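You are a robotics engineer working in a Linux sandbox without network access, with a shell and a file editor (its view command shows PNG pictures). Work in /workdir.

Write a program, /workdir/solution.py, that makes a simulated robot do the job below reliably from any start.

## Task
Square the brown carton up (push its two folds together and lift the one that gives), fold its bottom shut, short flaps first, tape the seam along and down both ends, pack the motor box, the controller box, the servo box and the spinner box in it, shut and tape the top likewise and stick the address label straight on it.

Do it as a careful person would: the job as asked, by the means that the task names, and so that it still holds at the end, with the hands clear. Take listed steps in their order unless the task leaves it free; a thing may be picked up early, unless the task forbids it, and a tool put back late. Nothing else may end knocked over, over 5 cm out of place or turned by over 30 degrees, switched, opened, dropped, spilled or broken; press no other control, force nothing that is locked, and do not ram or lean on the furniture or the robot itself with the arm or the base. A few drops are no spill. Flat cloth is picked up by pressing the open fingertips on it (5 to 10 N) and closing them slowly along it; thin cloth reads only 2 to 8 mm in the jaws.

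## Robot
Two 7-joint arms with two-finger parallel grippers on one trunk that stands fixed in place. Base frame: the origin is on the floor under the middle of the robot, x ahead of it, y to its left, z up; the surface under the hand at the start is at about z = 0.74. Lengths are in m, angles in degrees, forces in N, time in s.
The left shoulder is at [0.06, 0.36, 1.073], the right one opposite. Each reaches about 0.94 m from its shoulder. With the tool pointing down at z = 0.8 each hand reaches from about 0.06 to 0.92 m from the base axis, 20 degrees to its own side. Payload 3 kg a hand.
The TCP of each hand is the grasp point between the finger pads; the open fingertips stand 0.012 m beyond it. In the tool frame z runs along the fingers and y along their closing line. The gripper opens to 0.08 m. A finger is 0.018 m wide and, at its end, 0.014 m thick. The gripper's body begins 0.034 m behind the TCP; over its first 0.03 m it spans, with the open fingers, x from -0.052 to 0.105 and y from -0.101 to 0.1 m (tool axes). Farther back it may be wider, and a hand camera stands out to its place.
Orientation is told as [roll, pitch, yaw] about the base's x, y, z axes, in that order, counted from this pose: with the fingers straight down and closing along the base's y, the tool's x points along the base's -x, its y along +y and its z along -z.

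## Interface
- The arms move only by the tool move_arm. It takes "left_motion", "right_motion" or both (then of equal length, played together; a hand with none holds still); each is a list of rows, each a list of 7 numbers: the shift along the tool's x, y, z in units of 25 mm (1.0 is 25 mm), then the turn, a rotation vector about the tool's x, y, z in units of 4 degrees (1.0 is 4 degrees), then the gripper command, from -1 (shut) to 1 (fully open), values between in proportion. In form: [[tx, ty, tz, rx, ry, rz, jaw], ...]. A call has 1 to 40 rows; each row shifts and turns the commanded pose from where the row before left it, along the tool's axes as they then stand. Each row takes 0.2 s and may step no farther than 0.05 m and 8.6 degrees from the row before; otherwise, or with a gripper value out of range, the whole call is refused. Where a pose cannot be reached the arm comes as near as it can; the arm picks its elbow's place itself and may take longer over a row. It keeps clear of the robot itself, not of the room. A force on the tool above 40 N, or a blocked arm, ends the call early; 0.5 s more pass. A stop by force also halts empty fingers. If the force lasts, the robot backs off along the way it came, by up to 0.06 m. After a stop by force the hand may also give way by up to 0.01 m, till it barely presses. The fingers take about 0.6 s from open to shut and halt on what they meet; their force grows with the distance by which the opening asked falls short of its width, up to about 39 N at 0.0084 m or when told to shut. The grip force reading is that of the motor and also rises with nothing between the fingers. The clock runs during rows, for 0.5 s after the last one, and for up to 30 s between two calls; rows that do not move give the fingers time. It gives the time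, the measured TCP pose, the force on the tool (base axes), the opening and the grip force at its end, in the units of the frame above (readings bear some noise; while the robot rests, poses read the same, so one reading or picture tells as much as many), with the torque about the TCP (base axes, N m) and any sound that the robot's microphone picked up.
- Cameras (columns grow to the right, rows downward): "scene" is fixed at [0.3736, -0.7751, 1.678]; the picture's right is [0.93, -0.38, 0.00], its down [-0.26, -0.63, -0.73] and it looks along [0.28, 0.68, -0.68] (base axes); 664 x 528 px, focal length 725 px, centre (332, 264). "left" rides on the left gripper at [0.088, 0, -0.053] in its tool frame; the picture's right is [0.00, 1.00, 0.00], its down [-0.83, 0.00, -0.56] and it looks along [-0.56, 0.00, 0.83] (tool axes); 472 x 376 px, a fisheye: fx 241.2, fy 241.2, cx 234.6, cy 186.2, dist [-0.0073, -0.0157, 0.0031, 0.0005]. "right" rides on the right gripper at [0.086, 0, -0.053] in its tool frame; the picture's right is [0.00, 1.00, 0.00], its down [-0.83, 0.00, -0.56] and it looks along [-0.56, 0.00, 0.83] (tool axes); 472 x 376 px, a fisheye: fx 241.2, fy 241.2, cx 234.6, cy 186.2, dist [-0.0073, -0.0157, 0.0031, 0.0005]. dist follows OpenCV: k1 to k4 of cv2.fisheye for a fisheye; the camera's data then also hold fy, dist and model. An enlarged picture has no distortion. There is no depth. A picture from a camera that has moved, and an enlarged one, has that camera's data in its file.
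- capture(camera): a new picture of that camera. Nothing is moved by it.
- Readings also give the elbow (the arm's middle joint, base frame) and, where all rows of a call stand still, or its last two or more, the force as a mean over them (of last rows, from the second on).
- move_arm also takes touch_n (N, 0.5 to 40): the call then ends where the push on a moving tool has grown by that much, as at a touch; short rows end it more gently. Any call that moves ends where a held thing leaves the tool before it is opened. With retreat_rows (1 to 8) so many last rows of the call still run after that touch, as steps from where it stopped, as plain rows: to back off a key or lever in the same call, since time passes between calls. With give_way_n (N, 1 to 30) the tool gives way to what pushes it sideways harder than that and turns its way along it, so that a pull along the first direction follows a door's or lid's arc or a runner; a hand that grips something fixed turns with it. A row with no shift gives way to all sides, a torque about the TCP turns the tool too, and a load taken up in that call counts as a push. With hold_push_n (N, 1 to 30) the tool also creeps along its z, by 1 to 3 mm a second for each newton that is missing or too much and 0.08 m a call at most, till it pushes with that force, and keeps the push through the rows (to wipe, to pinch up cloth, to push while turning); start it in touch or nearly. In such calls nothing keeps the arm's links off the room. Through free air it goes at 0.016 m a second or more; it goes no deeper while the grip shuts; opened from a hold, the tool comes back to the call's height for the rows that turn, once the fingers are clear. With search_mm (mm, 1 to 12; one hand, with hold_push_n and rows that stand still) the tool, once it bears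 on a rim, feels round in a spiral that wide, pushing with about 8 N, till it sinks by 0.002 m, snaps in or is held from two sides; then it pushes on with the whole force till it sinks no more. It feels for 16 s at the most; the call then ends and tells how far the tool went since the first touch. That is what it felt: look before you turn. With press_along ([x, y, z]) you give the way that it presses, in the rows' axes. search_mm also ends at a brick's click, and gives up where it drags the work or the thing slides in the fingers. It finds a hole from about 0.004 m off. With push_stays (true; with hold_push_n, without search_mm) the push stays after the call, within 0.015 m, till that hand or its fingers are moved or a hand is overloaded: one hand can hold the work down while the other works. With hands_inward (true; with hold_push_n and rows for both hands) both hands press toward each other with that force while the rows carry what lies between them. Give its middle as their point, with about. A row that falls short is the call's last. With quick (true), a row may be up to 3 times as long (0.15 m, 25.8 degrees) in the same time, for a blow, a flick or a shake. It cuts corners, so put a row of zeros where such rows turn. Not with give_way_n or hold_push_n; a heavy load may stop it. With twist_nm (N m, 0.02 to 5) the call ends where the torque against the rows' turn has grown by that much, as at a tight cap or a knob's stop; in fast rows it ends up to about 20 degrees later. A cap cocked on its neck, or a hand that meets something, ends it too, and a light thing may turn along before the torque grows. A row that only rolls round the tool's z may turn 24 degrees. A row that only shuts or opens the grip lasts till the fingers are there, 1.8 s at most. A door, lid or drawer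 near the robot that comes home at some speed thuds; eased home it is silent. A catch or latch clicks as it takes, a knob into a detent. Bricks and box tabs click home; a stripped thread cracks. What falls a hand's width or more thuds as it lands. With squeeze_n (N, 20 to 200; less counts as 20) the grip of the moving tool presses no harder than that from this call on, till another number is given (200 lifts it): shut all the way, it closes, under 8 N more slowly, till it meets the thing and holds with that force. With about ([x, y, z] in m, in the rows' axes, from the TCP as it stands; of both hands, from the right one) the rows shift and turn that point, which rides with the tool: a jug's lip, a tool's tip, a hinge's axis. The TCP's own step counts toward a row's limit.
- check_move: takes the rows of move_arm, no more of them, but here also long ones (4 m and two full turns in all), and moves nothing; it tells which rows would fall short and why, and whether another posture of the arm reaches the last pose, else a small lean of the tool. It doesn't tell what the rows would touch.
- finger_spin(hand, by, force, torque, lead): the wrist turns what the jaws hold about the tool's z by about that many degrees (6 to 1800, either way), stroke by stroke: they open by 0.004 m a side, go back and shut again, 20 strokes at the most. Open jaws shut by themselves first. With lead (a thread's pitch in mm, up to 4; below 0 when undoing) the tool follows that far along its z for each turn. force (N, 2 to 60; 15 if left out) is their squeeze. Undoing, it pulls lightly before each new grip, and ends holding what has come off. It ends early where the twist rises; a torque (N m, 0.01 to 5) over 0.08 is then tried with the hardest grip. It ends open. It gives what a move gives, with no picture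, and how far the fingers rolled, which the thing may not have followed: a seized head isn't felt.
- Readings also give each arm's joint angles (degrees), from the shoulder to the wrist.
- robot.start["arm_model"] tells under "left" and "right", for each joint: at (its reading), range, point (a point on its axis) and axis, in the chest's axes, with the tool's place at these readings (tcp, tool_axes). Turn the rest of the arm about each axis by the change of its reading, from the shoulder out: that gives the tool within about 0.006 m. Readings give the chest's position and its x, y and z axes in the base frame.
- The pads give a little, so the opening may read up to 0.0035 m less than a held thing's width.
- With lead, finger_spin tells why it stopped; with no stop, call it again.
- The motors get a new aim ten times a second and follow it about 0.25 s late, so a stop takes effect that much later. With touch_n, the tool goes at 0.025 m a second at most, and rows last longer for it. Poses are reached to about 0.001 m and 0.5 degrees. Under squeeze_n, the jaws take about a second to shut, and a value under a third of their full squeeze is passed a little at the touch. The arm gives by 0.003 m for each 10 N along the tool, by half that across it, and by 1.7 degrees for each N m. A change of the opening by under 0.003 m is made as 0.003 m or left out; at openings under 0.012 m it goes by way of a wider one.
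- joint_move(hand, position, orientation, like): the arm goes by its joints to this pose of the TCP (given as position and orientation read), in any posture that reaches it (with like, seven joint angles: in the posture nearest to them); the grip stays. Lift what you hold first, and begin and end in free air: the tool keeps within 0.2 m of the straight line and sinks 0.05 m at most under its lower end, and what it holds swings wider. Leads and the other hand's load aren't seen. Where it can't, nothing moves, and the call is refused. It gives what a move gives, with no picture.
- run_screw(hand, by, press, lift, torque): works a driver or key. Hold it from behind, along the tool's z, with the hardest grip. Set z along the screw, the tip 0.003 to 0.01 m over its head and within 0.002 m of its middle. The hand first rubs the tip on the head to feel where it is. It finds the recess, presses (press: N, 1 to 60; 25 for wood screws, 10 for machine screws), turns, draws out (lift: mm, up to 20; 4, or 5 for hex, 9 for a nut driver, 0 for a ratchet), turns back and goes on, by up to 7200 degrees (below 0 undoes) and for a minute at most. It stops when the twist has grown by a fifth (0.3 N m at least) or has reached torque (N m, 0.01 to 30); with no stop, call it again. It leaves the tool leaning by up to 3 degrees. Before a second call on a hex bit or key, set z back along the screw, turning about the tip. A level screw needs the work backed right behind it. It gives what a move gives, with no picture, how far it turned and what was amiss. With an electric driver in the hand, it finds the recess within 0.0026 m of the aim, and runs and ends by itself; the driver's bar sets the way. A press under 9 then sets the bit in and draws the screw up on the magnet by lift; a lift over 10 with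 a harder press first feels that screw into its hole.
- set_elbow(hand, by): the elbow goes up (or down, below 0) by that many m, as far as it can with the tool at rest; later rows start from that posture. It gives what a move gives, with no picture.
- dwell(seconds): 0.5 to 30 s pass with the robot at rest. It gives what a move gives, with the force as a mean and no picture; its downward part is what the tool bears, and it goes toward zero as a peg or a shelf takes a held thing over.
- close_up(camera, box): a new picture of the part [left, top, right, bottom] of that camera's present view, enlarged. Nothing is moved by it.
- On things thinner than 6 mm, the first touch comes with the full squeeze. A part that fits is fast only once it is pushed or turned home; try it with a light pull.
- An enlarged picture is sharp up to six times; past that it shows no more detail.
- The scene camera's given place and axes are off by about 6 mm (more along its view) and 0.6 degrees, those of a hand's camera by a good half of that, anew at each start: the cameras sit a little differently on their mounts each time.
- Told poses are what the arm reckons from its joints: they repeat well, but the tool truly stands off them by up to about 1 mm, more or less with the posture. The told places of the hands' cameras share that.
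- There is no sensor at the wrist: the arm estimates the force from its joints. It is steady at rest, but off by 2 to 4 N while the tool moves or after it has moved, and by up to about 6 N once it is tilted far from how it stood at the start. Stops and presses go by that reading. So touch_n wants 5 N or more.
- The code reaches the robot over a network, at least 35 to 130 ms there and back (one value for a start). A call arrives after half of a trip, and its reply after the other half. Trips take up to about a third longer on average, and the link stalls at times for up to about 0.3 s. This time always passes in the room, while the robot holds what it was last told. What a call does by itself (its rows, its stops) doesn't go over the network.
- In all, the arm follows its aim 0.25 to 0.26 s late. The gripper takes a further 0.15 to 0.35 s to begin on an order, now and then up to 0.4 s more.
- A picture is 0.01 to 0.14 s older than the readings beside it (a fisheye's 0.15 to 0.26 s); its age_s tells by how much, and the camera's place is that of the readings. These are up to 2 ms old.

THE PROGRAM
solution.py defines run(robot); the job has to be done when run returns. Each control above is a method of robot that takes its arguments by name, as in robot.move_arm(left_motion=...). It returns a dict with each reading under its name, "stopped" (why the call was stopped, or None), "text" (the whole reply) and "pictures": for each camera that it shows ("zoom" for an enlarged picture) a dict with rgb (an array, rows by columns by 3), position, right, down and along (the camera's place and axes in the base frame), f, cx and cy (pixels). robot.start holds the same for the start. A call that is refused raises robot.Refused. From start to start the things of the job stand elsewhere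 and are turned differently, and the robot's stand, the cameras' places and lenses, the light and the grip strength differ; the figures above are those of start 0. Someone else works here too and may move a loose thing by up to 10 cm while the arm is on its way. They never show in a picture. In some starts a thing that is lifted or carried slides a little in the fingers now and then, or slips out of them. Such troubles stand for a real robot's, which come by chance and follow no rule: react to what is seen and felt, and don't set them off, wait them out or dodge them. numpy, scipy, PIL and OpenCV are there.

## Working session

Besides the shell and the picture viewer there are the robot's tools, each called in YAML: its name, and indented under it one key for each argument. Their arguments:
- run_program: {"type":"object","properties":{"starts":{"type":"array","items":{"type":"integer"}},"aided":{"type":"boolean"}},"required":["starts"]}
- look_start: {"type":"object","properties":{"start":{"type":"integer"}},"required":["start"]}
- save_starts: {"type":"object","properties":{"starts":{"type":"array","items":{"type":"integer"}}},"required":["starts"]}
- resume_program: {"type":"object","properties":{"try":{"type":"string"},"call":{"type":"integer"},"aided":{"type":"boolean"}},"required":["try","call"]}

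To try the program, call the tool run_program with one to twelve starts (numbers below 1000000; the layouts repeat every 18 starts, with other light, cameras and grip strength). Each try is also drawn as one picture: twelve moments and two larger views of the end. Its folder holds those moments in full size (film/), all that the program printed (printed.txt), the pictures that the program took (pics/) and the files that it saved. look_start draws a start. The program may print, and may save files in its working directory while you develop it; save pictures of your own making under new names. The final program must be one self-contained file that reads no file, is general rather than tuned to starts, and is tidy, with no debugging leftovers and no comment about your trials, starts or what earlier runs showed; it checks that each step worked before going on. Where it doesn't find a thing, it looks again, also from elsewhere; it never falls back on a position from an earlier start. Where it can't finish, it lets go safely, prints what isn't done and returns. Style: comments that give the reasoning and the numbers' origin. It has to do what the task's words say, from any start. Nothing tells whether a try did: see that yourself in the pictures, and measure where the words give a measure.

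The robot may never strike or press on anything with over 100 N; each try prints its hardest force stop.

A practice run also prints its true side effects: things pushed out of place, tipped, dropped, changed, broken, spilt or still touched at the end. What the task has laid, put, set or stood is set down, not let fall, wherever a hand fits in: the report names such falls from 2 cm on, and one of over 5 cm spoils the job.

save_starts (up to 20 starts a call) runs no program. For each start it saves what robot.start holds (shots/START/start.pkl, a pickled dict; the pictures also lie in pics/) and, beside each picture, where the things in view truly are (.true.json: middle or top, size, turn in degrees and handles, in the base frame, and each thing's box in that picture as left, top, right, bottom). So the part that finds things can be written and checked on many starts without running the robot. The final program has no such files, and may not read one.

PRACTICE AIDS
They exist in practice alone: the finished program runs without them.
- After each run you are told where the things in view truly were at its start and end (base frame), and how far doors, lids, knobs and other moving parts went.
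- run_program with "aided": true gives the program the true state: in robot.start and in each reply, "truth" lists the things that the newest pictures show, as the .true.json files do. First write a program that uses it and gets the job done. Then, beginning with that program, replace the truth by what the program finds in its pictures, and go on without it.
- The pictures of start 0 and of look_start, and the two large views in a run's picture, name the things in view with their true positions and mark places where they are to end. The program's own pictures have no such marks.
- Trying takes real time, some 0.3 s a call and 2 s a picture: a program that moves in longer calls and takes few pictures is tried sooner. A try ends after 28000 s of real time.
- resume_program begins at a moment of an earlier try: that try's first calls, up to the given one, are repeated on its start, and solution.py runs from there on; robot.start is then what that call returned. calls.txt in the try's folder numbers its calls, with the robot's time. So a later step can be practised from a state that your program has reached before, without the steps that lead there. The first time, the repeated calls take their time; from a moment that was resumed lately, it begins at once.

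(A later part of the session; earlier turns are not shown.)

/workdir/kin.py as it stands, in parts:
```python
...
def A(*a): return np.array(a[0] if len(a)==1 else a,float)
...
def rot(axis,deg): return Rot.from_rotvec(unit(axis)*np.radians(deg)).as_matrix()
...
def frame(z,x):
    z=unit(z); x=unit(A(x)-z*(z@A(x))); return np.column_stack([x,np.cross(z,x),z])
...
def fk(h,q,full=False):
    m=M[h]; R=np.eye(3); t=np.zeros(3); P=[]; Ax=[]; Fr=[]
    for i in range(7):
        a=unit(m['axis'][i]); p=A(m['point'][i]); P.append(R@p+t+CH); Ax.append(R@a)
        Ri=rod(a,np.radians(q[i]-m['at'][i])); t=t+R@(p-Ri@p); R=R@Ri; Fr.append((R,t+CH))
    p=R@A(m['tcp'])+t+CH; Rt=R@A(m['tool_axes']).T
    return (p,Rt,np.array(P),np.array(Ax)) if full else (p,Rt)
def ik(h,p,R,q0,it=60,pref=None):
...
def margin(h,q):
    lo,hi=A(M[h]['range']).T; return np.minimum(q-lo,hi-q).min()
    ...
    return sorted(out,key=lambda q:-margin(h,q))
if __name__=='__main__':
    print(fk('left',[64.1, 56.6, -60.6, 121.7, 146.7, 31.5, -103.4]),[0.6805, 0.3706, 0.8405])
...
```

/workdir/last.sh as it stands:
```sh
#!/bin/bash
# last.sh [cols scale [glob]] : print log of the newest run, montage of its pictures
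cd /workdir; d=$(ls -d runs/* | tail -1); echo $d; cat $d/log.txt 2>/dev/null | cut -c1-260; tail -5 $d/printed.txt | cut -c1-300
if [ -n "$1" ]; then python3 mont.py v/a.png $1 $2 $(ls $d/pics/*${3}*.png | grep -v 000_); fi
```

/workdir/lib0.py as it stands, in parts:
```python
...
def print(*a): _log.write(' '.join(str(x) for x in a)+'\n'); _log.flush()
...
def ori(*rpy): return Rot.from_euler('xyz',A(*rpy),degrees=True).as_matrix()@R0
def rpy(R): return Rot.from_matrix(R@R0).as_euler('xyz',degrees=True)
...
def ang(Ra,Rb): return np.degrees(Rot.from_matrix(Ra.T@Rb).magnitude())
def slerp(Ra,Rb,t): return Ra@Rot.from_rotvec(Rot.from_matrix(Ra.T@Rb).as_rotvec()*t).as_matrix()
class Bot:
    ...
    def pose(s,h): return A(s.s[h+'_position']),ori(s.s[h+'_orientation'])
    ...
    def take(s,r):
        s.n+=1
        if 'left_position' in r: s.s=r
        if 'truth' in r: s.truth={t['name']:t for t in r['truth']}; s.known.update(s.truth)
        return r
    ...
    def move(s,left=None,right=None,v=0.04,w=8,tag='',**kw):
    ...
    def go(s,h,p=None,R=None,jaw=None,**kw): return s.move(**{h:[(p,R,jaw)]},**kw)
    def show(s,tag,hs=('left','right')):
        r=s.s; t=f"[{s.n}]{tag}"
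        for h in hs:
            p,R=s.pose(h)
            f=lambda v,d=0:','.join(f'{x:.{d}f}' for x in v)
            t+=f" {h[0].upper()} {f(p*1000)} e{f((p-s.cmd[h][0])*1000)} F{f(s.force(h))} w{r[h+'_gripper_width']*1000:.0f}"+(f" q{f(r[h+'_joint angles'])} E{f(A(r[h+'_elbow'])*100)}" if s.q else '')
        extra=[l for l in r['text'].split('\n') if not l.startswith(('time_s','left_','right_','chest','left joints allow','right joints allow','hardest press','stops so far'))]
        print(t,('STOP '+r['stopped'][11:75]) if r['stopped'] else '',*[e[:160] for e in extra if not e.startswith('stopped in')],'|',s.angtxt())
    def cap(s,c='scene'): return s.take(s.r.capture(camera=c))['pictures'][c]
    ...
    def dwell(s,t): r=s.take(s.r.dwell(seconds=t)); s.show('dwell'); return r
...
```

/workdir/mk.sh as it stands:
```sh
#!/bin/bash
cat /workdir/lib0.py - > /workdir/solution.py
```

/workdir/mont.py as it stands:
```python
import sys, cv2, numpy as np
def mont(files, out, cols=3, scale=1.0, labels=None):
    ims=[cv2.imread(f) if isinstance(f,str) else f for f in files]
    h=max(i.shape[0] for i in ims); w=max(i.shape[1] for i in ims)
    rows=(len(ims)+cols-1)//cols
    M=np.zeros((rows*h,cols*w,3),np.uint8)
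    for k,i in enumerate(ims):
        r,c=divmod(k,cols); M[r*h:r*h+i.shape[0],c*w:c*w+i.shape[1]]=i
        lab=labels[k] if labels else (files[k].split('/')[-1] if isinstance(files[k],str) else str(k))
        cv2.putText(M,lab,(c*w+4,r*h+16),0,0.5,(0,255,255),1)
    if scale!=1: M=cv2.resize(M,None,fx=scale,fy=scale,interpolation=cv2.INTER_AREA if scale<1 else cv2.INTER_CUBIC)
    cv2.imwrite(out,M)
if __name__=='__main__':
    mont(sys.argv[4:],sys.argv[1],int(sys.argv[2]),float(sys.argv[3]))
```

View /workdir/v/a.png

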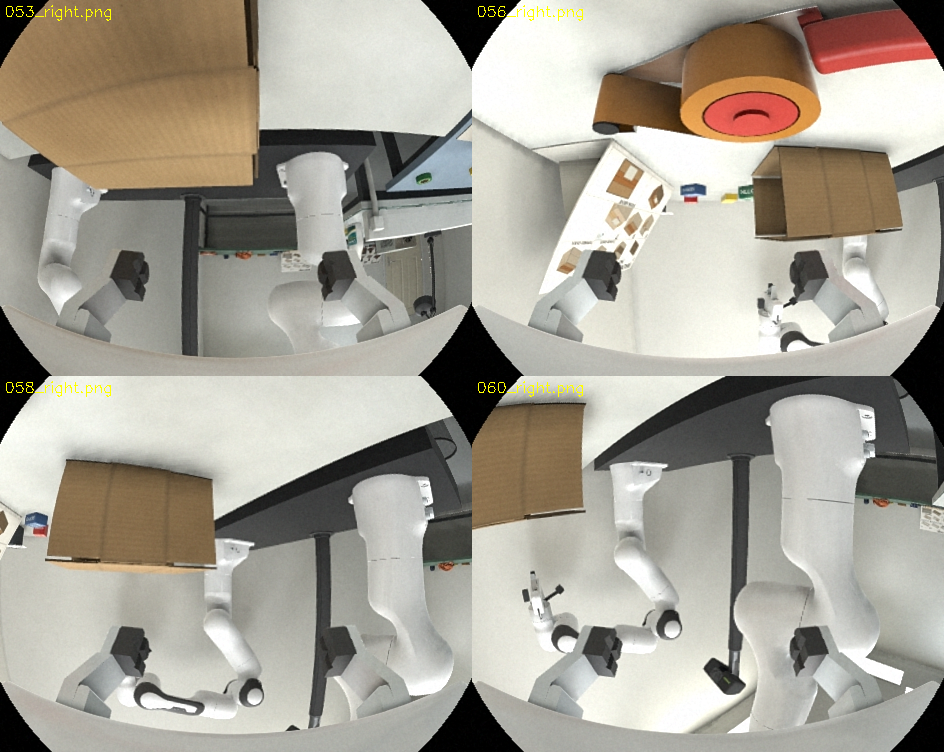

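```bash
cd /workdir
cat >> kin.py <<'E'
def slerp(Ra,Rb,t): return Ra@Rot.from_rotvec(Rot.from_matrix(Ra.T@Rb).as_rotvec()*t).as_matrix()
def info(h,q):
    p,R,P,Ax=fk(h,q,True); return f"q{np.round(q).astype(int).tolist()} m{margin(h,q):.0f} E{np.round(P[3]*100).astype(int).tolist()} W{np.round(P[4]*100).astype(int).tolist()}"
def up(h,p,R,q0,ey=None,it=120):
    "IK that keeps the elbow at y=ey (default: as high as it goes)"
    lo,hi=A(M[h]['range']).T; q=A(q0).copy()
    for k in range(it):
        pp,RR,P,Ax=fk(h,q,True)
        e=np.r_[p-pp,0.3*Rot.from_matrix(R@RR.T).as_rotvec()]
        J=np.r_[np.cross(Ax,pp-P).T,0.3*Ax.T]
        Ji=J.T@np.linalg.inv(J@J.T+1e-4*np.eye(6)); d=np.degrees(Ji@e)
        Je=np.cross(Ax,P[3]-P).T; Je[:,3:]=0
        if k<it-10:
            g=Je[2]*100 if ey is None else Je[1]*(ey-P[3][1])*500
            u=(q-(lo+hi)/2)/((hi-lo)/2)
            d+=(np.eye(7)-Ji@J)@(g-20*u**15)
        q=np.clip(q+d/max(1,abs(d).max()/15),lo,hi)
    return q,np.linalg.norm(e)
def upsols(h,p,R,ey=None,n=16):
    lo,hi=A(M[h]['range']).T; rs=np.random.RandomState(0); out=[]
    for i in range(n):
        q0=A(M[h]['at']); 
        if i: q0[4:]=rs.uniform(lo,hi)[4:]
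        q,e=up(h,A(p),R,q0,ey)
        if e<1e-3 and not any(abs(q-o).max()<25 for o in out): out.append(q)
    return sorted(out,key=lambda q:-margin(h,q))
def trace(h,q,poses,every=1):
    for i,(p,R) in enumerate(poses):
        q,e=ik(h,A(p),R,q,30)
        if i%every==0 or i==len(poses)-1 or e>1e-3: print('   ',info(h,q),'' if e<1e-3 else f'ERR {e:.3f}')
    return q
E
python3 - <<'E'
s=open('kin.py').read()
a=s.index("if __name__"); e=s.index("def slerp")
open('kin.py','w').write(s[:a]+s[e:])
E
cat > /tmp/a.py <<'E'
import sys; sys.path.insert(0,'/workdir')
from kin import *
def hand(G,side,half,phi,kap):
    a=-side*Y; Rc=rot(Y,phi); k=np.radians(kap)
    z=np.cos(k)*a-np.sin(k)*(Rc@Z); R=frame(z,Rc@Z)
    return G+side*half*Y-0.012*z,R
for h,side in(('left',1),('right',-1)):
    for name,half,ph,kp,zz in(('stand',0.113,np.linspace(0,90,10),[22]*10,0.85),('standm',0.113,np.linspace(0,-90,10),[22]*10,0.85),('over+',0.078,np.linspace(180,0,19),22*np.cos(np.radians(np.linspace(180,0,19))),0.87),('over-',0.078,np.linspace(-180,0,19),22*np.cos(np.radians(np.linspace(180,0,19))),0.87)):
        poses=[hand(A(0.43,-0.07,zz),side,half,f,k) for f,k in zip(ph,kp)]
        print(h,name)
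        for q in upsols(h,*poses[0])[:2]:
            print('  start'); trace(h,q,poses,9)
E
python3 /tmp/a.py
```

```text
left stand
  start
    q[23, 18, 0, 144, 105, 62, 19] m30 E[22, 29, 135] W[40, 21, 101] 
    q[15, 36, -1, 127, 82, 93, 106] m13 E[31, 30, 128] W[49, 26, 93] 
  start
    q[-52, 87, 74, 123, 148, -19, -71] m12 E[32, 56, 107] W[51, 24, 96] 
    q[-46, 92, 72, 111, 161, -33, -59] m0 E[34, 53, 104] W[56, 23, 92] ERR 0.003
    q[-44, 94, 72, 107, 164, -33, -53] m0 E[34, 52, 103] W[57, 23, 91] ERR 0.033
    q[-43, 97, 72, 104, 164, -33, -46] m0 E[34, 52, 101] W[58, 23, 89] ERR 0.064
    q[-42, 99, 73, 100, 164, -33, -39] m0 E[34, 51, 100] W[59, 23, 88] ERR 0.096
    q[-42, 99, 74, 97, 164, -33, -32] m0 E[34, 51, 100] W[61, 24, 89] ERR 0.134
    q[-42, 99, 75, 94, 164, -33, -25] m0 E[34, 51, 100] W[62, 25, 89] ERR 0.172
    q[-42, 99, 76, 92, 164, -33, -19] m0 E[34, 51, 100] W[63, 26, 90] ERR 0.206
left standm
  start
    q[23, 18, 0, 144, 105, 62, 19] m30 E[22, 29, 135] W[40, 21, 101] 
    q[26, 26, -3, 152, 135, 90, -88] m22 E[26, 27, 132] W[34, 24, 94] 
  start
    q[-52, 87, 74, 123, 148, -19, -71] m12 E[32, 56, 107] W[51, 24, 96] 
    q[-58, 74, 63, 145, 112, 33, -121] m25 E[29, 59, 112] W[39, 26, 93] 
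left over+
  start
    q[34, 16, -6, 143, 109, 61, -158] m31 E[20, 28, 135] W[40, 18, 103] 
    q[53, 21, -25, 148, 128, 80, -209] m0 E[20, 23, 134] W[37, 20, 99] ERR 0.034
    q[90, 42, -58, 150, 143, 104, -209] m0 E[13, 11, 128] W[35, 21, 97] ERR 0.010
    q[100, 69, -62, 149, 164, 125, -209] m0 E[8, 4, 115] W[35, 22, 93] ERR 0.019
    q[101, 75, -63, 148, 164, 131, -209] m0 E[7, 4, 112] W[36, 23, 92] ERR 0.066
    q[102, 82, -64, 147, 164, 135, -209] m0 E[7, 3, 108] W[37, 23, 92] ERR 0.112
    q[103, 87, -66, 146, 164, 137, -209] m0 E[6, 3, 105] W[37, 24, 92] ERR 0.157
    q[106, 93, -67, 147, 164, 138, -209] m0 E[5, 4, 102] W[37, 24, 93] ERR 0.200
    q[109, 99, -69, 148, 164, 137, -209] m0 E[3, 4, 100] W[37, 24, 94] ERR 0.242
    q[112, 99, -70, 148, 164, 136, -209] m0 E[2, 5, 100] W[36, 22, 95] ERR 0.271
    q[116, 99, -71, 149, 164, 134, -209] m0 E[0, 5, 100] W[35, 21, 96] ERR 0.303
    q[120, 99, -72, 151, 164, 130, -209] m0 E[-3, 5, 100] W[34, 20, 96] ERR 0.340
    q[126, 99, -71, 154, 164, 125, -209] m0 E[-6, 7, 100] W[31, 18, 97] ERR 0.381
    q[136, 99, -67, 157, 164, 116, -209] m0 E[-11, 9, 99] W[27, 17, 96] ERR 0.426
  start
    q[155, -27, -126, 142, 101, 41, -163] m9 E[26, 38, 133] W[40, 18, 103] 
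    q[164, -23, -139, 146, 120, 56, -209] m0 E[25, 36, 134] W[39, 21, 100] ERR 0.038
    q[164, -25, -144, 146, 119, 62, -209] m0 E[26, 37, 133] W[39, 23, 99] ERR 0.102
    q[164, -27, -147, 145, 116, 68, -209] m0 E[27, 37, 132] W[40, 25, 97] ERR 0.158
    q[164, -29, -150, 144, 112, 72, -209] m0 E[28, 38, 131] W[41, 26, 96] ERR 0.207
    q[164, -32, -151, 142, 107, 75, -209] m0 E[29, 38, 130] W[42, 27, 95] ERR 0.249
    q[164, -33, -151, 140, 101, 75, -209] m0 E[30, 39, 130] W[43, 27, 95] ERR 0.286
    q[164, -34, -149, 138, 96, 73, -209] m0 E[30, 38, 130] W[44, 25, 95] ERR 0.322
    q[164, -34, -146, 137, 92, 69, -209] m0 E[30, 38, 130] W[44, 24, 96] ERR 0.356
    q[163, -33, -143, 136, 89, 65, -209] m0 E[29, 38, 130] W[44, 22, 98] ERR 0.391
    q[158, -34, -137, 136, 85, 59, -209] m0 E[29, 39, 130] W[44, 21, 99] ERR 0.428
    q[143, -43, -120, 138, 76, 43, -209] m0 E[30, 45, 128] W[43, 21, 100] ERR 0.458
    q[116, -99, -116, 141, -58, 21, -209] m0 E[26, 60, 99] W[39, 25, 90] ERR 0.021
    q[116, -99, -116, 141, -68, 20, -209] m0 E[26, 60, 99] W[39, 25, 89] ERR 0.019
    q[116, -99, -117, 141, -78, 18, -209] m0 E[26, 60, 99] W[39, 24, 89] ERR 0.015
    q[117, -99, -118, 141, -89, 14, -209] m0 E[26, 60, 99] W[38, 24, 88] ERR 0.010
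left over-
  start
    q[34, 16, -6, 143, 109, 61, -158] m31 E[20, 28, 135] W[40, 18, 103] 
    q[23, 27, -2, 141, 111, 87, -79] m33 E[26, 28, 132] W[41, 23, 96] 
    q[23, 16, 5, 143, 108, 58, 22] m31 E[21, 29, 135] W[40, 18, 103] 
  start
    q[155, -27, -126, 142, 101, 41, -163] m9 E[26, 38, 133] W[40, 18, 103] 
    q[149, -43, -130, 139, 95, 58, -84] m15 E[31, 44, 127] W[42, 23, 96] 
    q[142, -39, -113, 141, 96, 29, 15] m22 E[28, 44, 130] W[41, 18, 103] 
right stand
  start
    q[1, 15, 0, 149, 85, 69, 17] m25 E[22, -36, 136] W[40, -35, 101] 
    q[-2, 35, -3, 129, 65, 98, 104] m15 E[31, -37, 128] W[49, -39, 94] 
  start
    q[138, -20, -138, 150, 78, 57, 19] m24 E[22, -43, 135] W[40, -35, 101] 
    q[146, -40, -151, 131, 53, 83, 111] m8 E[30, -47, 127] W[48, -40, 93] 
right standm
  start
    q[1, 15, 0, 149, 85, 69, 17] m25 E[22, -36, 136] W[40, -35, 101] 
    q[-4, 25, -1, 155, 107, 90, -90] m19 E[27, -38, 132] W[35, -39, 94] 
  start
    q[138, -20, -138, 150, 78, 57, 19] m24 E[22, -43, 135] W[40, -35, 101] 
    q[132, -33, -142, 154, 98, 71, -94] m20 E[25, -49, 130] W[35, -39, 94] 
right over+
  start
    q[12, 11, -6, 150, 89, 68, -160] m24 E[20, -34, 137] W[40, -32, 103] 
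    q[18, 17, -14, 154, 104, 82, -209] m0 E[23, -33, 135] W[38, -34, 99] ERR 0.058
    q[31, 22, -28, 152, 104, 92, -209] m0 E[24, -30, 134] W[38, -35, 98] ERR 0.110
    q[51, 33, -47, 151, 108, 108, -209] m0 E[24, -23, 131] W[39, -36, 97] ERR 0.152
    q[85, 83, -63, 154, 164, 151, -209] m0 E[16, -5, 107] W[35, -36, 93] ERR 0.010
    q[85, 88, -63, 152, 164, 155, -209] m0 E[16, -5, 105] W[36, -37, 92] ERR 0.067
    q[85, 92, -64, 151, 164, 159, -209] m0 E[16, -5, 102] W[37, -37, 92] ERR 0.120
    q[86, 97, -65, 150, 164, 161, -209] m0 E[16, -6, 100] W[37, -37, 92] ERR 0.171
    q[88, 99, -67, 149, 164, 162, -209] m0 E[15, -6, 99] W[38, -37, 93] ERR 0.214
    q[89, 99, -69, 149, 164, 163, -209] m0 E[14, -5, 99] W[39, -35, 94] ERR 0.252
    q[91, 99, -71, 149, 164, 163, -209] m0 E[13, -5, 100] W[39, -34, 96] ERR 0.291
    q[93, 99, -73, 150, 164, 163, -209] m0 E[12, -5, 100] W[39, -33, 97] ERR 0.331
    q[96, 99, -74, 152, 164, 162, -209] m0 E[11, -4, 100] W[38, -32, 98] ERR 0.375
    q[100, 99, -75, 154, 164, 160, -209] m0 E[9, -4, 100] W[37, -31, 99] ERR 0.422
    q[105, 99, -73, 157, 164, 156, -209] m0 E[5, -4, 100] W[35, -30, 98] ERR 0.474
  start
    q[139, -16, -133, 150, 83, 56, -159] m24 E[21, -41, 136] W[40, -32, 103] 
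    q[138, -20, -135, 154, 97, 61, -209] m0 E[22, -42, 135] W[38, -34, 100] ERR 0.011
    q[145, -20, -144, 153, 97, 68, -209] m0 E[23, -42, 135] W[38, -34, 99] ERR 0.070
    q[151, -22, -151, 152, 95, 73, -209] m0 E[24, -41, 134] W[38, -35, 98] ERR 0.125
    q[153, -24, -155, 150, 92, 77, -209] m0 E[25, -42, 133] W[39, -36, 97] ERR 0.176
    q[150, -27, -152, 147, 87, 77, -209] m0 E[26, -43, 132] W[40, -36, 96] ERR 0.223
    q[137, -33, -141, 145, 79, 71, -209] m0 E[26, -47, 130] W[41, -37, 96] ERR 0.261
    q[95, -85, -116, 150, 9, 31, -209] m0 E[16, -67, 107] W[37, -37, 92] ERR 0.110
    q[88, -99, -119, 146, -32, 41, -209] m0 E[12, -67, 98] W[38, -39, 89] ERR 0.024
    q[87, -99, -118, 146, -40, 43, -209] m0 E[12, -67, 99] W[38, -39, 90] ERR 0.048
    q[86, -99, -117, 146, -48, 45, -209] m0 E[11, -67, 99] W[38, -40, 90] ERR 0.070
    q[85, -99, -117, 147, -55, 46, -209] m0 E[11, -67, 99] W[38, -40, 91] ERR 0.092
    q[83, -99, -117, 149, -62, 45, -209] m0 E[10, -67, 99] W[37, -40, 91] ERR 0.114
    q[82, -99, -118, 151, -69, 43, -209] m0 E[9, -67, 98] W[36, -40, 91] ERR 0.136
    q[80, -99, -121, 152, -75, 39, -209] m0 E[8, -67, 98] W[35, -39, 90] ERR 0.160
right over-
  start
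    q[12, 11, -6, 150, 89, 68, -160] m24 E[20, -34, 137] W[40, -32, 103] 
    q[6, 26, -6, 145, 90, 93, -81] m29 E[27, -35, 132] W[42, -37, 96] 
    q[11, 11, -4, 150, 89, 68, 20] m24 E[20, -34, 137] W[40, -32, 103] 
  start
    q[139, -16, -133, 150, 83, 56, -159] m24 E[21, -41, 136] W[40, -32, 103] 
    q[139, -33, -142, 145, 79, 72, -79] m22 E[26, -47, 130] W[41, -37, 96] 
    q[142, -16, -135, 150, 84, 57, 21] m22 E[21, -40, 136] W[40, -32, 103] 
```

```bash
cd /workdir
cat >> lib0.py <<'E'
def jm(b,h,p,R,like):
    r=b.take(b.r.joint_move(hand=h,position=[float(x) for x in p],orientation=[float(x) for x in rpy(R)],like=like)); b.cmd[h]=b.pose(h)
    if b.verbose: b.show('jm',[h])
SIDE={'left':1,'right':-1}
def sidehand(h,G,half,phi,kap,jaw=0.045):
    side=SIDE[h]; Rc=rot(Y,phi); k=np.radians(kap)
    z=-side*np.cos(k)*Y-np.sin(k)*(Rc@Z); R=frame(z,Rc@Z)
    return G+side*(half+0.009*abs(np.sin(k)))*Y-0.012*z,R,jaw
E
./mk.sh <<'E'
def run(robot):
    b=Bot(robot); b.q=True
    G=A(0.465,-0.090,0.818); half=0.1135
    LK={'left':[23,18,0,144,105,62,19],'right':[1,15,0,149,85,69,17]}
    for h in SIDE:
        p,R,j=sidehand(h,G+0.15*Z,half+0.06,0,22); jm(b,h,p,R,LK[h])
    both=lambda G,half,phi,**k:b.move(**{h:[sidehand(h,G,half,phi,22)] for h in SIDE},**k)
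    both(G,half+0.03,0); both(G,half+0.004,0,v=0.01); both(G,half-0.005,0,v=0.003)
    both(G+0.085*Z,half-0.005,0,v=0.02)
    G1=A(0.44,-0.08,0.74+0.165)
    b.move(**{h:[sidehand(h,G1,half-0.005,f,22) for f in range(0,91,6)] for h in SIDE})
    b.cap('scene')
    G1[2]=0.74+0.126
    both(G1,half-0.005,90,v=0.01); both(G1,half+0.005,90,v=0.003); both(G1,half+0.04,90); both(G1+0.2*Z,half+0.06,90)
    b.cap('scene')
E
```

```text
(no output)
```

resume_program:
  try: "018_start15"
  call: 40
  aided: true

```text
start 15: the program ran to its end; ended at 91 s after 13 calls; force stops 0; side effects: none; picture: runs/020_start15/film.png
truly, at the start (base frame, m): brown carton middle [0.557, -0.014, 0.742], turned -97.0 degrees; motor box middle [0.553, 0.176, 0.759], turned 133.0 degrees; brown carton inside top [0.515, -0.009, 0.818], turned -97.0 degrees; controller box middle [0.615, 0.366, 0.752], turned 172.0 degrees; servo box middle [0.74, 0.17, 0.755], turned 126.0 degrees; spinner box middle [0.753, 0.278, 0.76], turned 90.0 degrees; address label middle [0.868, 0.314, 0.815], turned -92.0 degrees; brown carton back wall middle [0.538, -0.163, 0.751], turned to 178.0 degrees (shut 90.0, open 0.0); brown carton back top flap middle [0.624, -0.174, 0.751], turned to 0.0 degrees (shut 90.0, open 0.0); brown carton back bottom flap middle [0.452, -0.152, 0.751], turned to 0.0 degrees (shut 90.0, open 0.0); brown carton front top flap middle [0.643, -0.025, 0.742], turned to 0.0 degrees (shut 90.0, open 0.0); brown carton left wall middle [0.561, 0.021, 0.748], turned to 2.0 degrees (shut 90.0, open 0.0); brown carton front bottom flap middle [0.471, -0.003, 0.742], turned to 0.0 degrees (shut 90.0, open 0.0); brown carton left top flap middle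 [0.643, 0.01, 0.748], turned to 0.0 degrees (shut 90.0, open 0.0); brown carton left bottom flap middle [0.48, 0.031, 0.748], turned to 0.0 degrees (shut 90.0, open 0.0); red tape gun middle [0.641, -0.413, 0.769], turned 35.0 degrees
truly, at the end (base frame, m): brown carton middle [0.366, -0.061, 0.864], turned -89.0 degrees; motor box middle [0.553, 0.176, 0.759], turned 133.0 degrees; brown carton inside top [0.443, -0.06, 0.906], turned -89.0 degrees; controller box middle [0.615, 0.366, 0.752], turned 172.0 degrees; servo box middle [0.74, 0.17, 0.755], turned 126.0 degrees; spinner box middle [0.753, 0.278, 0.76], turned 90.0 degrees; address label middle [0.868, 0.314, 0.815], turned -92.0 degrees; brown carton left bottom flap middle [0.44, 0.033, 0.946], turned to 0.0 degrees (shut 90.0, open 0.0); brown carton right bottom flap middle [0.442, -0.19, 0.946], turned to 0.0 degrees (shut 90.0, open 0.0); brown carton left wall middle [0.44, 0.033, 0.864], turned to 75.9 degrees (shut 90.0, open 0.0); brown carton right wall middle [0.442, -0.19, 0.864], turned to 75.9 degrees (shut 90.0, open 0.0); brown carton front bottom flap middle [0.366, -0.061, 0.95], turned to 0.1 degrees (shut 90.0, open 0.0); brown carton back bottom flap middle [0.516, -0.096, 0.95], turned to 0.0 degrees (shut 90.0, open 0.0); brown carton left top flap middle [0.44, 0.033, 0.782], turned to 0.0 degrees (shut 90.0, open 0.0); brown carton back wall middle [0.516, -0.096, 0.864], turned to 104.1 degrees (shut 90.0, open 0.0); brown carton right top flap middle [0.442, -0.19, 0.782], turned to -0.0 degrees (shut 90.0, open 0.0)
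truly, parts that move: brown carton back wall turns from 90 (shut) to 0 (open) degrees: 178 at the start, 98.9 to 178 on the way, 104.1 at the end; brown carton back top flap turns from 90 (shut) to 0 (open) degrees: 0 at the start, 0 to 0 on the way, 0 at the end; brown carton back bottom flap turns from 90 (shut) to 0 (open) degrees: 0 at the start, 0 to 0 on the way, 0 at the end; brown carton front top flap turns from 90 (shut) to 0 (open) degrees: 0 at the start, 0 to 0.1 on the way, 0.1 at the end; brown carton left wall turns from 90 (shut) to 0 (open) degrees: 2 at the start, 2 to 81.1 on the way, 75.9 at the end; brown carton front bottom flap turns from 90 (shut) to 0 (open) degrees: 0 at the start, 0 to 0.1 on the way, 0.1 at the end; brown carton left top flap turns from 90 (shut) to 0 (open) degrees: 0 at the start, 0 to 0 on the way, 0 at the end; brown carton left bottom flap turns from 90 (shut) to 0 (open) degrees: 0 at the start, 0 to 0 on the way, 0 at the end
```

```bash
cd /workdir; ./last.sh 2 0.8
```

```text
runs/020_start15
[1]jm L 465,98,972 e0,0,0 F1,-3,1 w29 q-2,0,18,146,90,63,37 E14,34,139  | kb=0 kt=0 kw=98 ft=0 lb=0 lt=0 lw=81 rb=0 rt=0 rw=81 C465,-79,742 y-90 t0
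[2]jm R 465,-278,973 e0,0,0 F-1,1,-1 w80 q-3,-0,-10,146,67,79,34 E14,-38,139  | kb=0 kt=0 kw=98 fb=0 lb=0 lt=0 lw=81 rb=0 rt=0 rw=81 C465,-79,742 y-90 t0
[3] L 465,67,822 e-0,-1,0 F2,-2,2 w44 q1,27,18,137,98,56,16 E27,33,132 R 466,-248,822 e1,0,-1 F-2,-2,-1 w45 q-1,24,-6,140,78,73,16 E26,-37,133  | kb=0 kt=0 kw=98 fb=0 lb=0 lt=0 lw=81 rb=0 rt=0 rw=81 C465,-79,742 y-90 t0
[4] L 465,41,823 e-0,-1,0 F2,-1,1 w44 q3,28,20,136,101,55,16 E28,32,132 R 465,-222,822 e-0,-0,-0 F-0,-2,-0 w45 q1,24,-4,141,82,71,16 E26,-36,133  | kb=0 kt=0 kw=98 fb=0 lb=0 lt=0 lw=81 rb=0 rt=0 rw=81 C465,-79,742 y-90 t0
[5] L 466,37,822 e1,4,-0 F1,8,4 w45 q3,29,20,135,101,54,16 E28,32,131 R 466,-218,822 e1,-5,-1 F-0,-12,0 w45 q1,24,-4,141,82,70,16 E26,-36,133  | kb=0 kt=0 kw=99 ft=0 lb=0 lt=0 lw=80 rb=0 rt=0 rw=80 C465,-78,742 y-90 t0
[6] L 465,38,907 e0,5,-0 F2,7,0 w44 q2,14,22,140,99,55,28 E21,32,136 R 466,-218,907 e1,-5,-0 F-1,-10,-3 w45 q1,9,-4,146,78,72,26 E19,-36,137  | kb=0 kt=0 kw=99 lb=0 lt=0 lw=80 rb=0 rt=0 rw=80 C465,-77,827 y-90 t0
[7] L 446,47,904 e2,4,-1 F2,10,2 w44 q-4,30,18,129,78,85,113 E29,35,131 R 446,-208,904 e1,-5,-1 F-1,-12,-1 w45 q-2,28,-5,130,64,102,109 E28,-37,131  | kb=0 kt=0 kw=103 lb=0 lt=0 lw=76 rb=0 rt=0 rw=76 C367,-63,905 y-89 t90
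[9] L 447,47,865 e2,4,-1 F2,8,3 w44 q-3,36,17,127,77,84,110 E31,35,128 R 446,-208,865 e2,-5,-1 F-1,-11,1 w45 q-2,34,-5,128,64,100,105 E30,-37,129  | kb=0 kt=0 kw=104 lb=0 lt=0 lw=75 rb=0 rt=0 rw=75 C368,-61,866 y-90 t90
[10] L 445,52,866 e0,-1,-0 F2,-1,1 w44 q-3,36,17,127,76,84,110 E31,35,128 R 445,-213,865 e0,0,-1 F-2,1,-0 w45 q-2,34,-5,128,64,101,105 E31,-38,129  | kb=0 kw=104 fb=0 lb=0 lt=0 lw=75 rb=0 rt=0 rw=75 C366,-61,864 y-89 t90
[11] L 445,88,866 e0,0,1 F3,-1,2 w44 q-6,35,15,128,73,87,109 E31,36,129 R 445,-248,866 e1,0,-0 F-1,2,-0 w45 q-4,35,-7,126,60,103,104 E31,-39,129  | kb=0 kw=104 fb=0 lb=0 lt=0 lw=75 rb=0 rt=0 rw=75 C366,-61,864 y-89 t90
[12] L 445,101,1005 e1,-7,-61 F3,-2,0 w44 q57,21,-52,135,85,112,119 E20,26,135 R 445,-265,1032 e0,3,-34 F-2,1,-1 w45 q7,12,-23,132,60,114,119 E20,-37,137  left hand out of reach, approached as far as the arm can: row 5 (row 5: joint 7 at its end (1 is at the s
```

View /workdir/v/a.png

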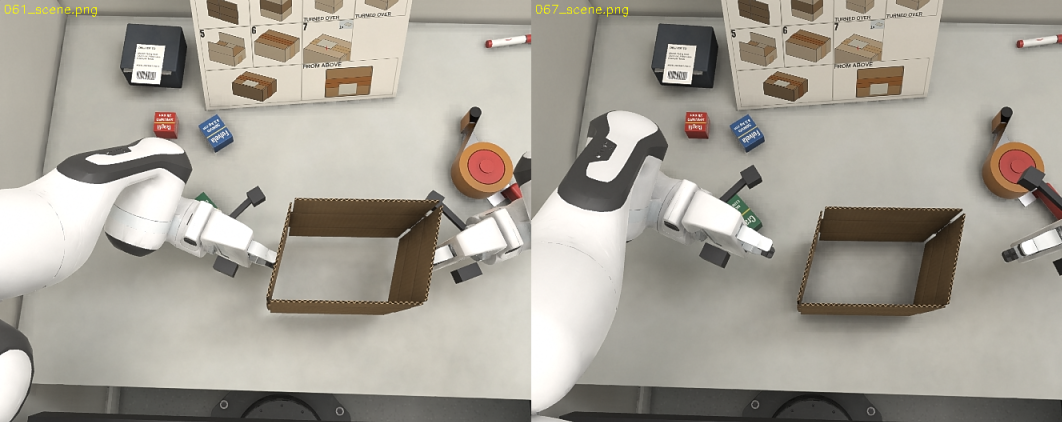

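```bash
cd /workdir; grep -n . runs/020_start15/calls.txt | tail -4; ./mk.sh <<'E'
def run(robot):
    b=Bot(robot); b.q=False
    b.move(left=[(A(0.45,0.15,1.0),),(A(0.5,0.1,1.05),rot(X,-30)@ori(0,0,-90),0.05)],right=[(A(0.445,-0.3,1.0),),(A(0.44,-0.26,1.05),ori(0,0,35),0)])
    b.cap('scene')
    f=b.truth['brown carton back bottom flap']; P=A(f['centre']); P[1]+=0.09; P[2]=0.968
    b.move(left=[(P+A(0,0.02,0.05),),(P,)],v=0.02); b.go('left',jaw=0.0); b.dwell(1)
    f=b.truth['brown carton right bottom flap']; print(f); H=A(b.truth['brown carton right wall']['centre']); H[2]=0.912
    a=A(f['axis']); n=np.cross(a,Z); n*=np.sign(n[1])
    for u,z in((-0.035,0.1),(-0.035,0.055),(-0.01,0.055),(0.005,0.052),(0.02,0.045),(0.035,0.03),(0.042,0.015),(0.044,0.003)):
        b.go('right',H+u*n+(z+0.012)*Z,v=0.01)
    b.cap('scene')
    for u,z in((0.044,0.03),(0.03,0.09),(0.044,0.003),(0.04,-0.008),(0.036,-0.018),(0.032,-0.026),(0.04,0),(0.04,0.03),(0.03,0.09)):
        b.go('right',H+u*n+(z+0.012)*Z,v=0.01)
    b.go('right',H-0.15*n+0.15*Z); b.cap('scene')
E
```

```text
50:50 87.7 s move_arm
51:51 88.5 s move_arm
52:52 91.2 s move_arm
53:53 91.3 s capture
```

resume_program:
  try: "020_start15"
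  call: 51
  aided: true

```text
start 15: the program ran to its end; ended at 118 s after 25 calls; force stops 0; side effects: none; picture: runs/021_start15/film.png
truly, at the start (base frame, m): brown carton middle [0.557, -0.014, 0.742], turned -97.0 degrees; motor box middle [0.553, 0.176, 0.759], turned 133.0 degrees; brown carton inside top [0.515, -0.009, 0.818], turned -97.0 degrees; controller box middle [0.615, 0.366, 0.752], turned 172.0 degrees; servo box middle [0.74, 0.17, 0.755], turned 126.0 degrees; spinner box middle [0.753, 0.278, 0.76], turned 90.0 degrees; address label middle [0.868, 0.314, 0.815], turned -92.0 degrees; brown carton back wall middle [0.538, -0.163, 0.751], turned to 178.0 degrees (shut 90.0, open 0.0); brown carton back top flap middle [0.624, -0.174, 0.751], turned to 0.0 degrees (shut 90.0, open 0.0); brown carton back bottom flap middle [0.452, -0.152, 0.751], turned to 0.0 degrees (shut 90.0, open 0.0); brown carton front top flap middle [0.643, -0.025, 0.742], turned to 0.0 degrees (shut 90.0, open 0.0); brown carton left wall middle [0.561, 0.021, 0.748], turned to 2.0 degrees (shut 90.0, open 0.0); brown carton front bottom flap middle [0.471, -0.003, 0.742], turned to 0.0 degrees (shut 90.0, open 0.0); brown carton left top flap middle [0.643, 0.01, 0.748], turned to 0.0 degrees (shut 90.0, open 0.0); brown carton left bottom flap middle [0.48, 0.031, 0.748], turned to 0.0 degrees (shut 90.0, open 0.0); red tape gun middle [0.641, -0.413, 0.769], turned 35.0 degrees
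truly, at the end (base frame, m): brown carton middle [0.373, -0.009, 0.864], turned -85.0 degrees; motor box middle [0.553, 0.176, 0.759], turned 133.0 degrees; brown carton inside top [0.449, -0.002, 0.906], turned -85.0 degrees; controller box middle [0.615, 0.366, 0.752], turned 172.0 degrees; servo box middle [0.74, 0.17, 0.755], turned 126.0 degrees; spinner box middle [0.753, 0.278, 0.76], turned 90.0 degrees; address label middle [0.868, 0.314, 0.815], turned -92.0 degrees; brown carton left bottom flap middle [0.439, 0.091, 0.946], turned to 0.0 degrees (shut 90.0, open 0.0); brown carton left wall middle [0.439, 0.091, 0.864], turned to 75.5 degrees (shut 90.0, open 0.0); brown carton front bottom flap middle [0.373, -0.009, 0.95], turned to 0.1 degrees (shut 90.0, open 0.0); brown carton back bottom flap middle [0.525, -0.032, 0.95], turned to 0.0 degrees (shut 90.0, open 0.0); brown carton back wall middle [0.525, -0.032, 0.864], turned to 104.5 degrees (shut 90.0, open 0.0); brown carton left top flap middle [0.439, 0.091, 0.782], turned to 0.0 degrees (shut 90.0, open 0.0); brown carton right bottom flap middle [0.459, -0.131, 0.946], turned to 1.5 degrees (shut 90.0, open 0.0); brown carton front top flap middle [0.373, -0.009, 0.778], turned to 0.1 degrees (shut 90.0, open 0.0); brown carton back top flap middle [0.525, -0.032, 0.778], turned to 0.0 degrees (shut 90.0, open 0.0)
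truly, parts that move: brown carton back wall turns from 90 (shut) to 0 (open) degrees: 178 at the start, 98.9 to 178 on the way, 104.5 at the end; brown carton back top flap turns from 90 (shut) to 0 (open) degrees: 0 at the start, 0 to 0 on the way, 0 at the end; brown carton back bottom flap turns from 90 (shut) to 0 (open) degrees: 0 at the start, 0 to 0 on the way, 0 at the end; brown carton front top flap turns from 90 (shut) to 0 (open) degrees: 0 at the start, 0 to 0.1 on the way, 0.1 at the end; brown carton left wall turns from 90 (shut) to 0 (open) degrees: 2 at the start, 2 to 81.1 on the way, 75.5 at the end; brown carton front bottom flap turns from 90 (shut) to 0 (open) degrees: 0 at the start, 0 to 0.1 on the way, 0.1 at the end; brown carton left top flap turns from 90 (shut) to 0 (open) degrees: 0 at the start, 0 to 0 on the way, 0 at the end; brown carton left bottom flap turns from 90 (shut) to 0 (open) degrees: 0 at the start, 0 to 0 on the way, 0 at the end
```

```bash
cd /workdir; ./last.sh 3 0.65
```

```text
runs/021_start15
[1] L 452,150,1000 e-47,50,-50 F2,-2,-0 w50 R 444,-298,1002 e4,-38,-48 F-1,-0,1 w0  left hand out of reach, approached as far as the arm can: row 5 (row 5: joint 7 at its end (1 is at the shoulder); short by 0.003 m and 4.0 degrees) | kb=0 kw=104 fb=0 lb=0 lt=
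[3] L 464,124,1003 e-52,130,35 F3,-1,2 w50  left hand out of reach, approached as far as the arm can: row 2 (row 2: joint 7 at its end (1 is at the shoulder); short by 0.01 m and 0.0 degrees) | kb=0 kw=104 fb=0 lb=0 lt=0 lw=75 rb=0 rt=0 rw=75 C366,-61,864 y-89
[4] L 464,124,1003 e0,0,-0 F3,-0,2 w0  | kb=0 kw=104 fb=0 lb=0 lt=0 lw=75 rb=0 rt=0 rw=75 C366,-61,864 y-89 t90
[5]dwell L 464,124,1003 e0,0,-0 F3,-0,2 w0 R 444,-298,1002 e0,0,0 F-1,0,-0 w0  | kb=0 kw=104 fb=0 lb=0 lt=0 lw=75 rb=0 rt=0 rw=75 C366,-61,864 y-89 t90
{'name': 'brown carton right bottom flap', 'centre': [0.442, -0.19, 0.946], 'handles': [[0.419, -0.185, 0.976]], 'moves': 'turns', 'axis': [-0.97, 0.23, 0.0], 'pivot': [0.442, -0.19, 0.908], 'now': 0.0, 'shut_open': [90.0, 0.0]}
[6] R 434,-224,1024 e0,-1,-0 F-1,-0,0 w0  | kb=0 kw=104 fb=0 lb=0 lt=0 lw=75 rb=0 rt=0 rw=75 C366,-61,864 y-89 t90
[7] R 434,-224,979 e0,0,-0 F-1,-1,2 w0  | kb=0 kw=104 fb=0 lb=0 lt=0 lw=75 rb=0 rt=0 rw=75 C366,-61,864 y-89 t90
[8] R 441,-200,978 e1,-1,-1 F-2,-1,-1 w0  | kb=0 kw=104 fb=0 lb=0 lt=0 lw=75 rb=1 rt=0 rw=75 C367,-57,864 y-89 t90
[9] R 444,-185,975 e1,-0,-1 F-2,-1,-0 w0  | kb=0 kw=104 fb=0 lb=0 lt=0 lw=76 rb=1 rt=0 rw=76 C368,-44,864 y-88 t90
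[10] R 447,-171,968 e0,-0,-1 F-2,-1,2 w0  | kb=0 kw=104 fb=0 lb=0 lt=0 lw=75 rb=1 rt=0 rw=75 C370,-31,864 y-87 t90
[11] R 451,-156,953 e1,-0,-1 F-1,-1,1 w0  | kb=0 kt=0 kw=104 fb=0 lb=0 lw=75 rb=1 rt=0 rw=75 C372,-18,864 y-85 t90
[12] R 452,-150,938 e0,-1,-1 F-1,-2,1 w0  | kb=0 kt=0 kw=104 fb=0 lb=0 lw=75 rb=1 rt=0 rw=75 C373,-12,864 y-85 t90
[13] R 453,-148,926 e1,-0,-1 F-2,0,2 w0  | kb=0 kt=0 kw=104 fb=0 lb=0 lw=75 rb=1 rt=0 rw=75 C373,-9,864 y-85 t90
[15] R 452,-148,953 e0,-0,-1 F0,0,-1 w0  | kb=0 kt=0 kw=104 fb=0 lb=0 lw=75 rb=1 rt=0 rw=75 C373,-9,864 y-85 t90
[16] R 451,-153,975 e2,8,-39 F-2,-1,-1 w0  right hand out of reach, approached as far as the arm can: row 3 (row 3: joint 7 at its end (1 is at the shoulder); short by 0.005 m and 0.0 degrees) | kb=0 kw=104 fb=0 lb=0 lt=0 lw=75 rb=1 rt=0 rw=75 C373,-9,864 y-85
[17] R 452,-147,927 e-0,0,-0 F-1,2,2 w0  | kb=0 kt=0 kw=104 fb=0 lb=0 lw=75 rb=1 rt=0 rw=75 C373,-9,864 y-85 t90
[18] R 451,-151,917 e0,0,1 F-0,1,1 w0  | kb=0 kt=0 kw=104 fb=0 lb=0 lw=75 rb=1 rt=0 rw=75 C373,-9,864 y-85 t90
[19] R 450,-154,906 e-0,1,-0 F-2,-0,0 w0  | kb=0 kt=0 kw=104 fb=0 lb=0 lw=75 rb=1 rt=0 rw=75 C373,-9,864 y-85 t90
[20] R 449,-158,898 e-0,0,-0 F-1,1,1 w0  | kb=0 kt=0 kw=104 fb=0 lb=0 lw=75 rb=1 rt=0 rw=75 C373,-9,864 y-85 t90
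[21] R 451,-151,924 e-0,1,0 F-2,-0,-1 w0  | kb=0 kt=0 kw=104 fb=0 lb=0 lw=75 rb=1 rt=0 rw=75 C373,-9,864 y-85 t90
[22] R 451,-151,954 e-1,0,0 F-2,1,0 w0  | kb=0 kw=104 fb=0 lb=0 lt=0 lw=75 rb=1 rt=0 rw=75 C373,-9,864 y-85 t90
[23] R 449,-155,980 e0,6,-33 F-1,2,-0 w0  right hand out of reach, approached as far as the arm can: row 4 (row 4: joint 7 at its end (1 is at the shoulder); short by 0.006 m and 0.0 degrees) | kb=0 kw=104 fb=0 lb=0 lt=0 lw=75 rb=1 rt=0 rw=75 C373,-9,864 y-85 
[24] R 408,-335,1062 e1,0,-0 F-2,-0,-1 w0  | kb=0 kt=0 kw=104 fb=0 ft=0 lb=0 lt=0 lw=75 rb=1 C373,-9,864 y-85 t90
```

View /workdir/v/a.png

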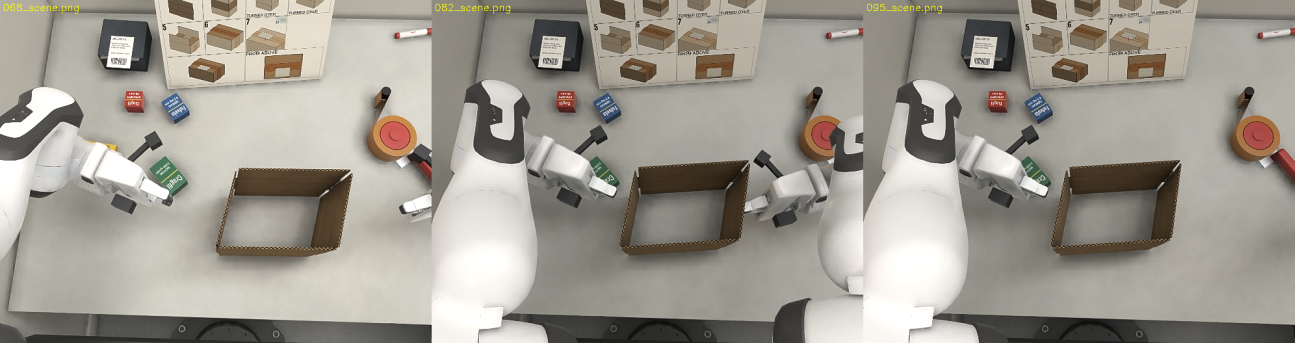

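```bash
cd /workdir; python3 - <<'E'
from kin import *
for h in M:
    p,R,P,Ax=fk(h,[0]*7,True); print(h,p,R.round(3).tolist()); print(P.round(4).tolist()); print(Ax.round(2).tolist())
import pickle
for s in (3,9,15):
    d=pickle.load(open(f'shots/{s}/start.pkl','rb')); print(d['chest position'],d['arm_model']['left']['point'][0],d['arm_model']['right']['point'][0],d['left_position'],d['right_position'],d['left_joint angles'],d['right_joint angles'])
E
```

```text
left [-0.0279  0.3601  1.9798] [[1.0, -0.0, -0.0], [0.0, 1.0, 0.0], [0.0, -0.0, 1.0]]
[[0.06, 0.3601, 1.0728], [0.06, 0.3601, 1.0728], [0.06, 0.3601, 1.3888], [0.1425, 0.3601, 1.3888], [0.0601, 0.3601, 1.7728], [0.0601, 0.3601, 1.7728], [-0.0279, 0.3602, 1.8798]]
[[0.0, 0.0, -1.0], [0.0, 1.0, 0.0], [-0.0, 0.0, -1.0], [0.0, 1.0, -0.0], [-0.0, -0.0, -1.0], [0.0, 1.0, -0.0], [0.0, -0.0, -1.0]]
right [-0.028  -0.3599  1.9799] [[1.0, -0.0, 0.0], [0.0, 1.0, -0.0], [-0.0, 0.0, 1.0]]
[[0.06, -0.3599, 1.0728], [0.06, -0.3599, 1.0728], [0.06, -0.3599, 1.3888], [0.1425, -0.3599, 1.3888], [0.0599, -0.3599, 1.7729], [0.0599, -0.3599, 1.7729], [-0.028, -0.3599, 1.8799]]
[[0.0, 0.0, 1.0], [-0.0, 1.0, 0.0], [-0.0, 0.0, 1.0], [-0.0, 1.0, 0.0], [-0.0, -0.0, 1.0], [-0.0, 1.0, 0.0], [0.0, -0.0, 1.0]]
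[-0.0, -0.0, 1.073] [0.06, 0.36, 0.0] [0.06, -0.36, 0.0] [0.4271, 0.3061, 0.9994] [0.4052, -0.0635, 1.0659] [3.2, -25.7, 5.3, 156.1, 3.0, 49.5, 6.1] [31.0, -15.7, 9.2, 136.3, 2.9, 59.2, 38.4]
[-0.0001, -0.0001, 1.0731] [0.06, 0.36, 0.0] [0.06, -0.36, 0.0] [0.4648, 0.4063, 1.0428] [0.4789, -0.0776, 1.0387] [-5.9, -22.6, -0.6, 146.6, -0.3, 55.9, -6.4] [28.8, -5.1, 5.1, 129.6, 0.6, 55.5, 33.6]
[-0.0, -0.0001, 1.0731] [0.06, 0.36, 0.0] [0.06, -0.36, 0.0] [0.475, 0.279, 1.078] [0.5572, -0.164, 1.0113] [4.3, -22.1, 6.3, 140.7, 2.7, 61.3, 8.8] [16.8, 1.6, 4.7, 125.8, -0.2, 52.5, 21.6]
```

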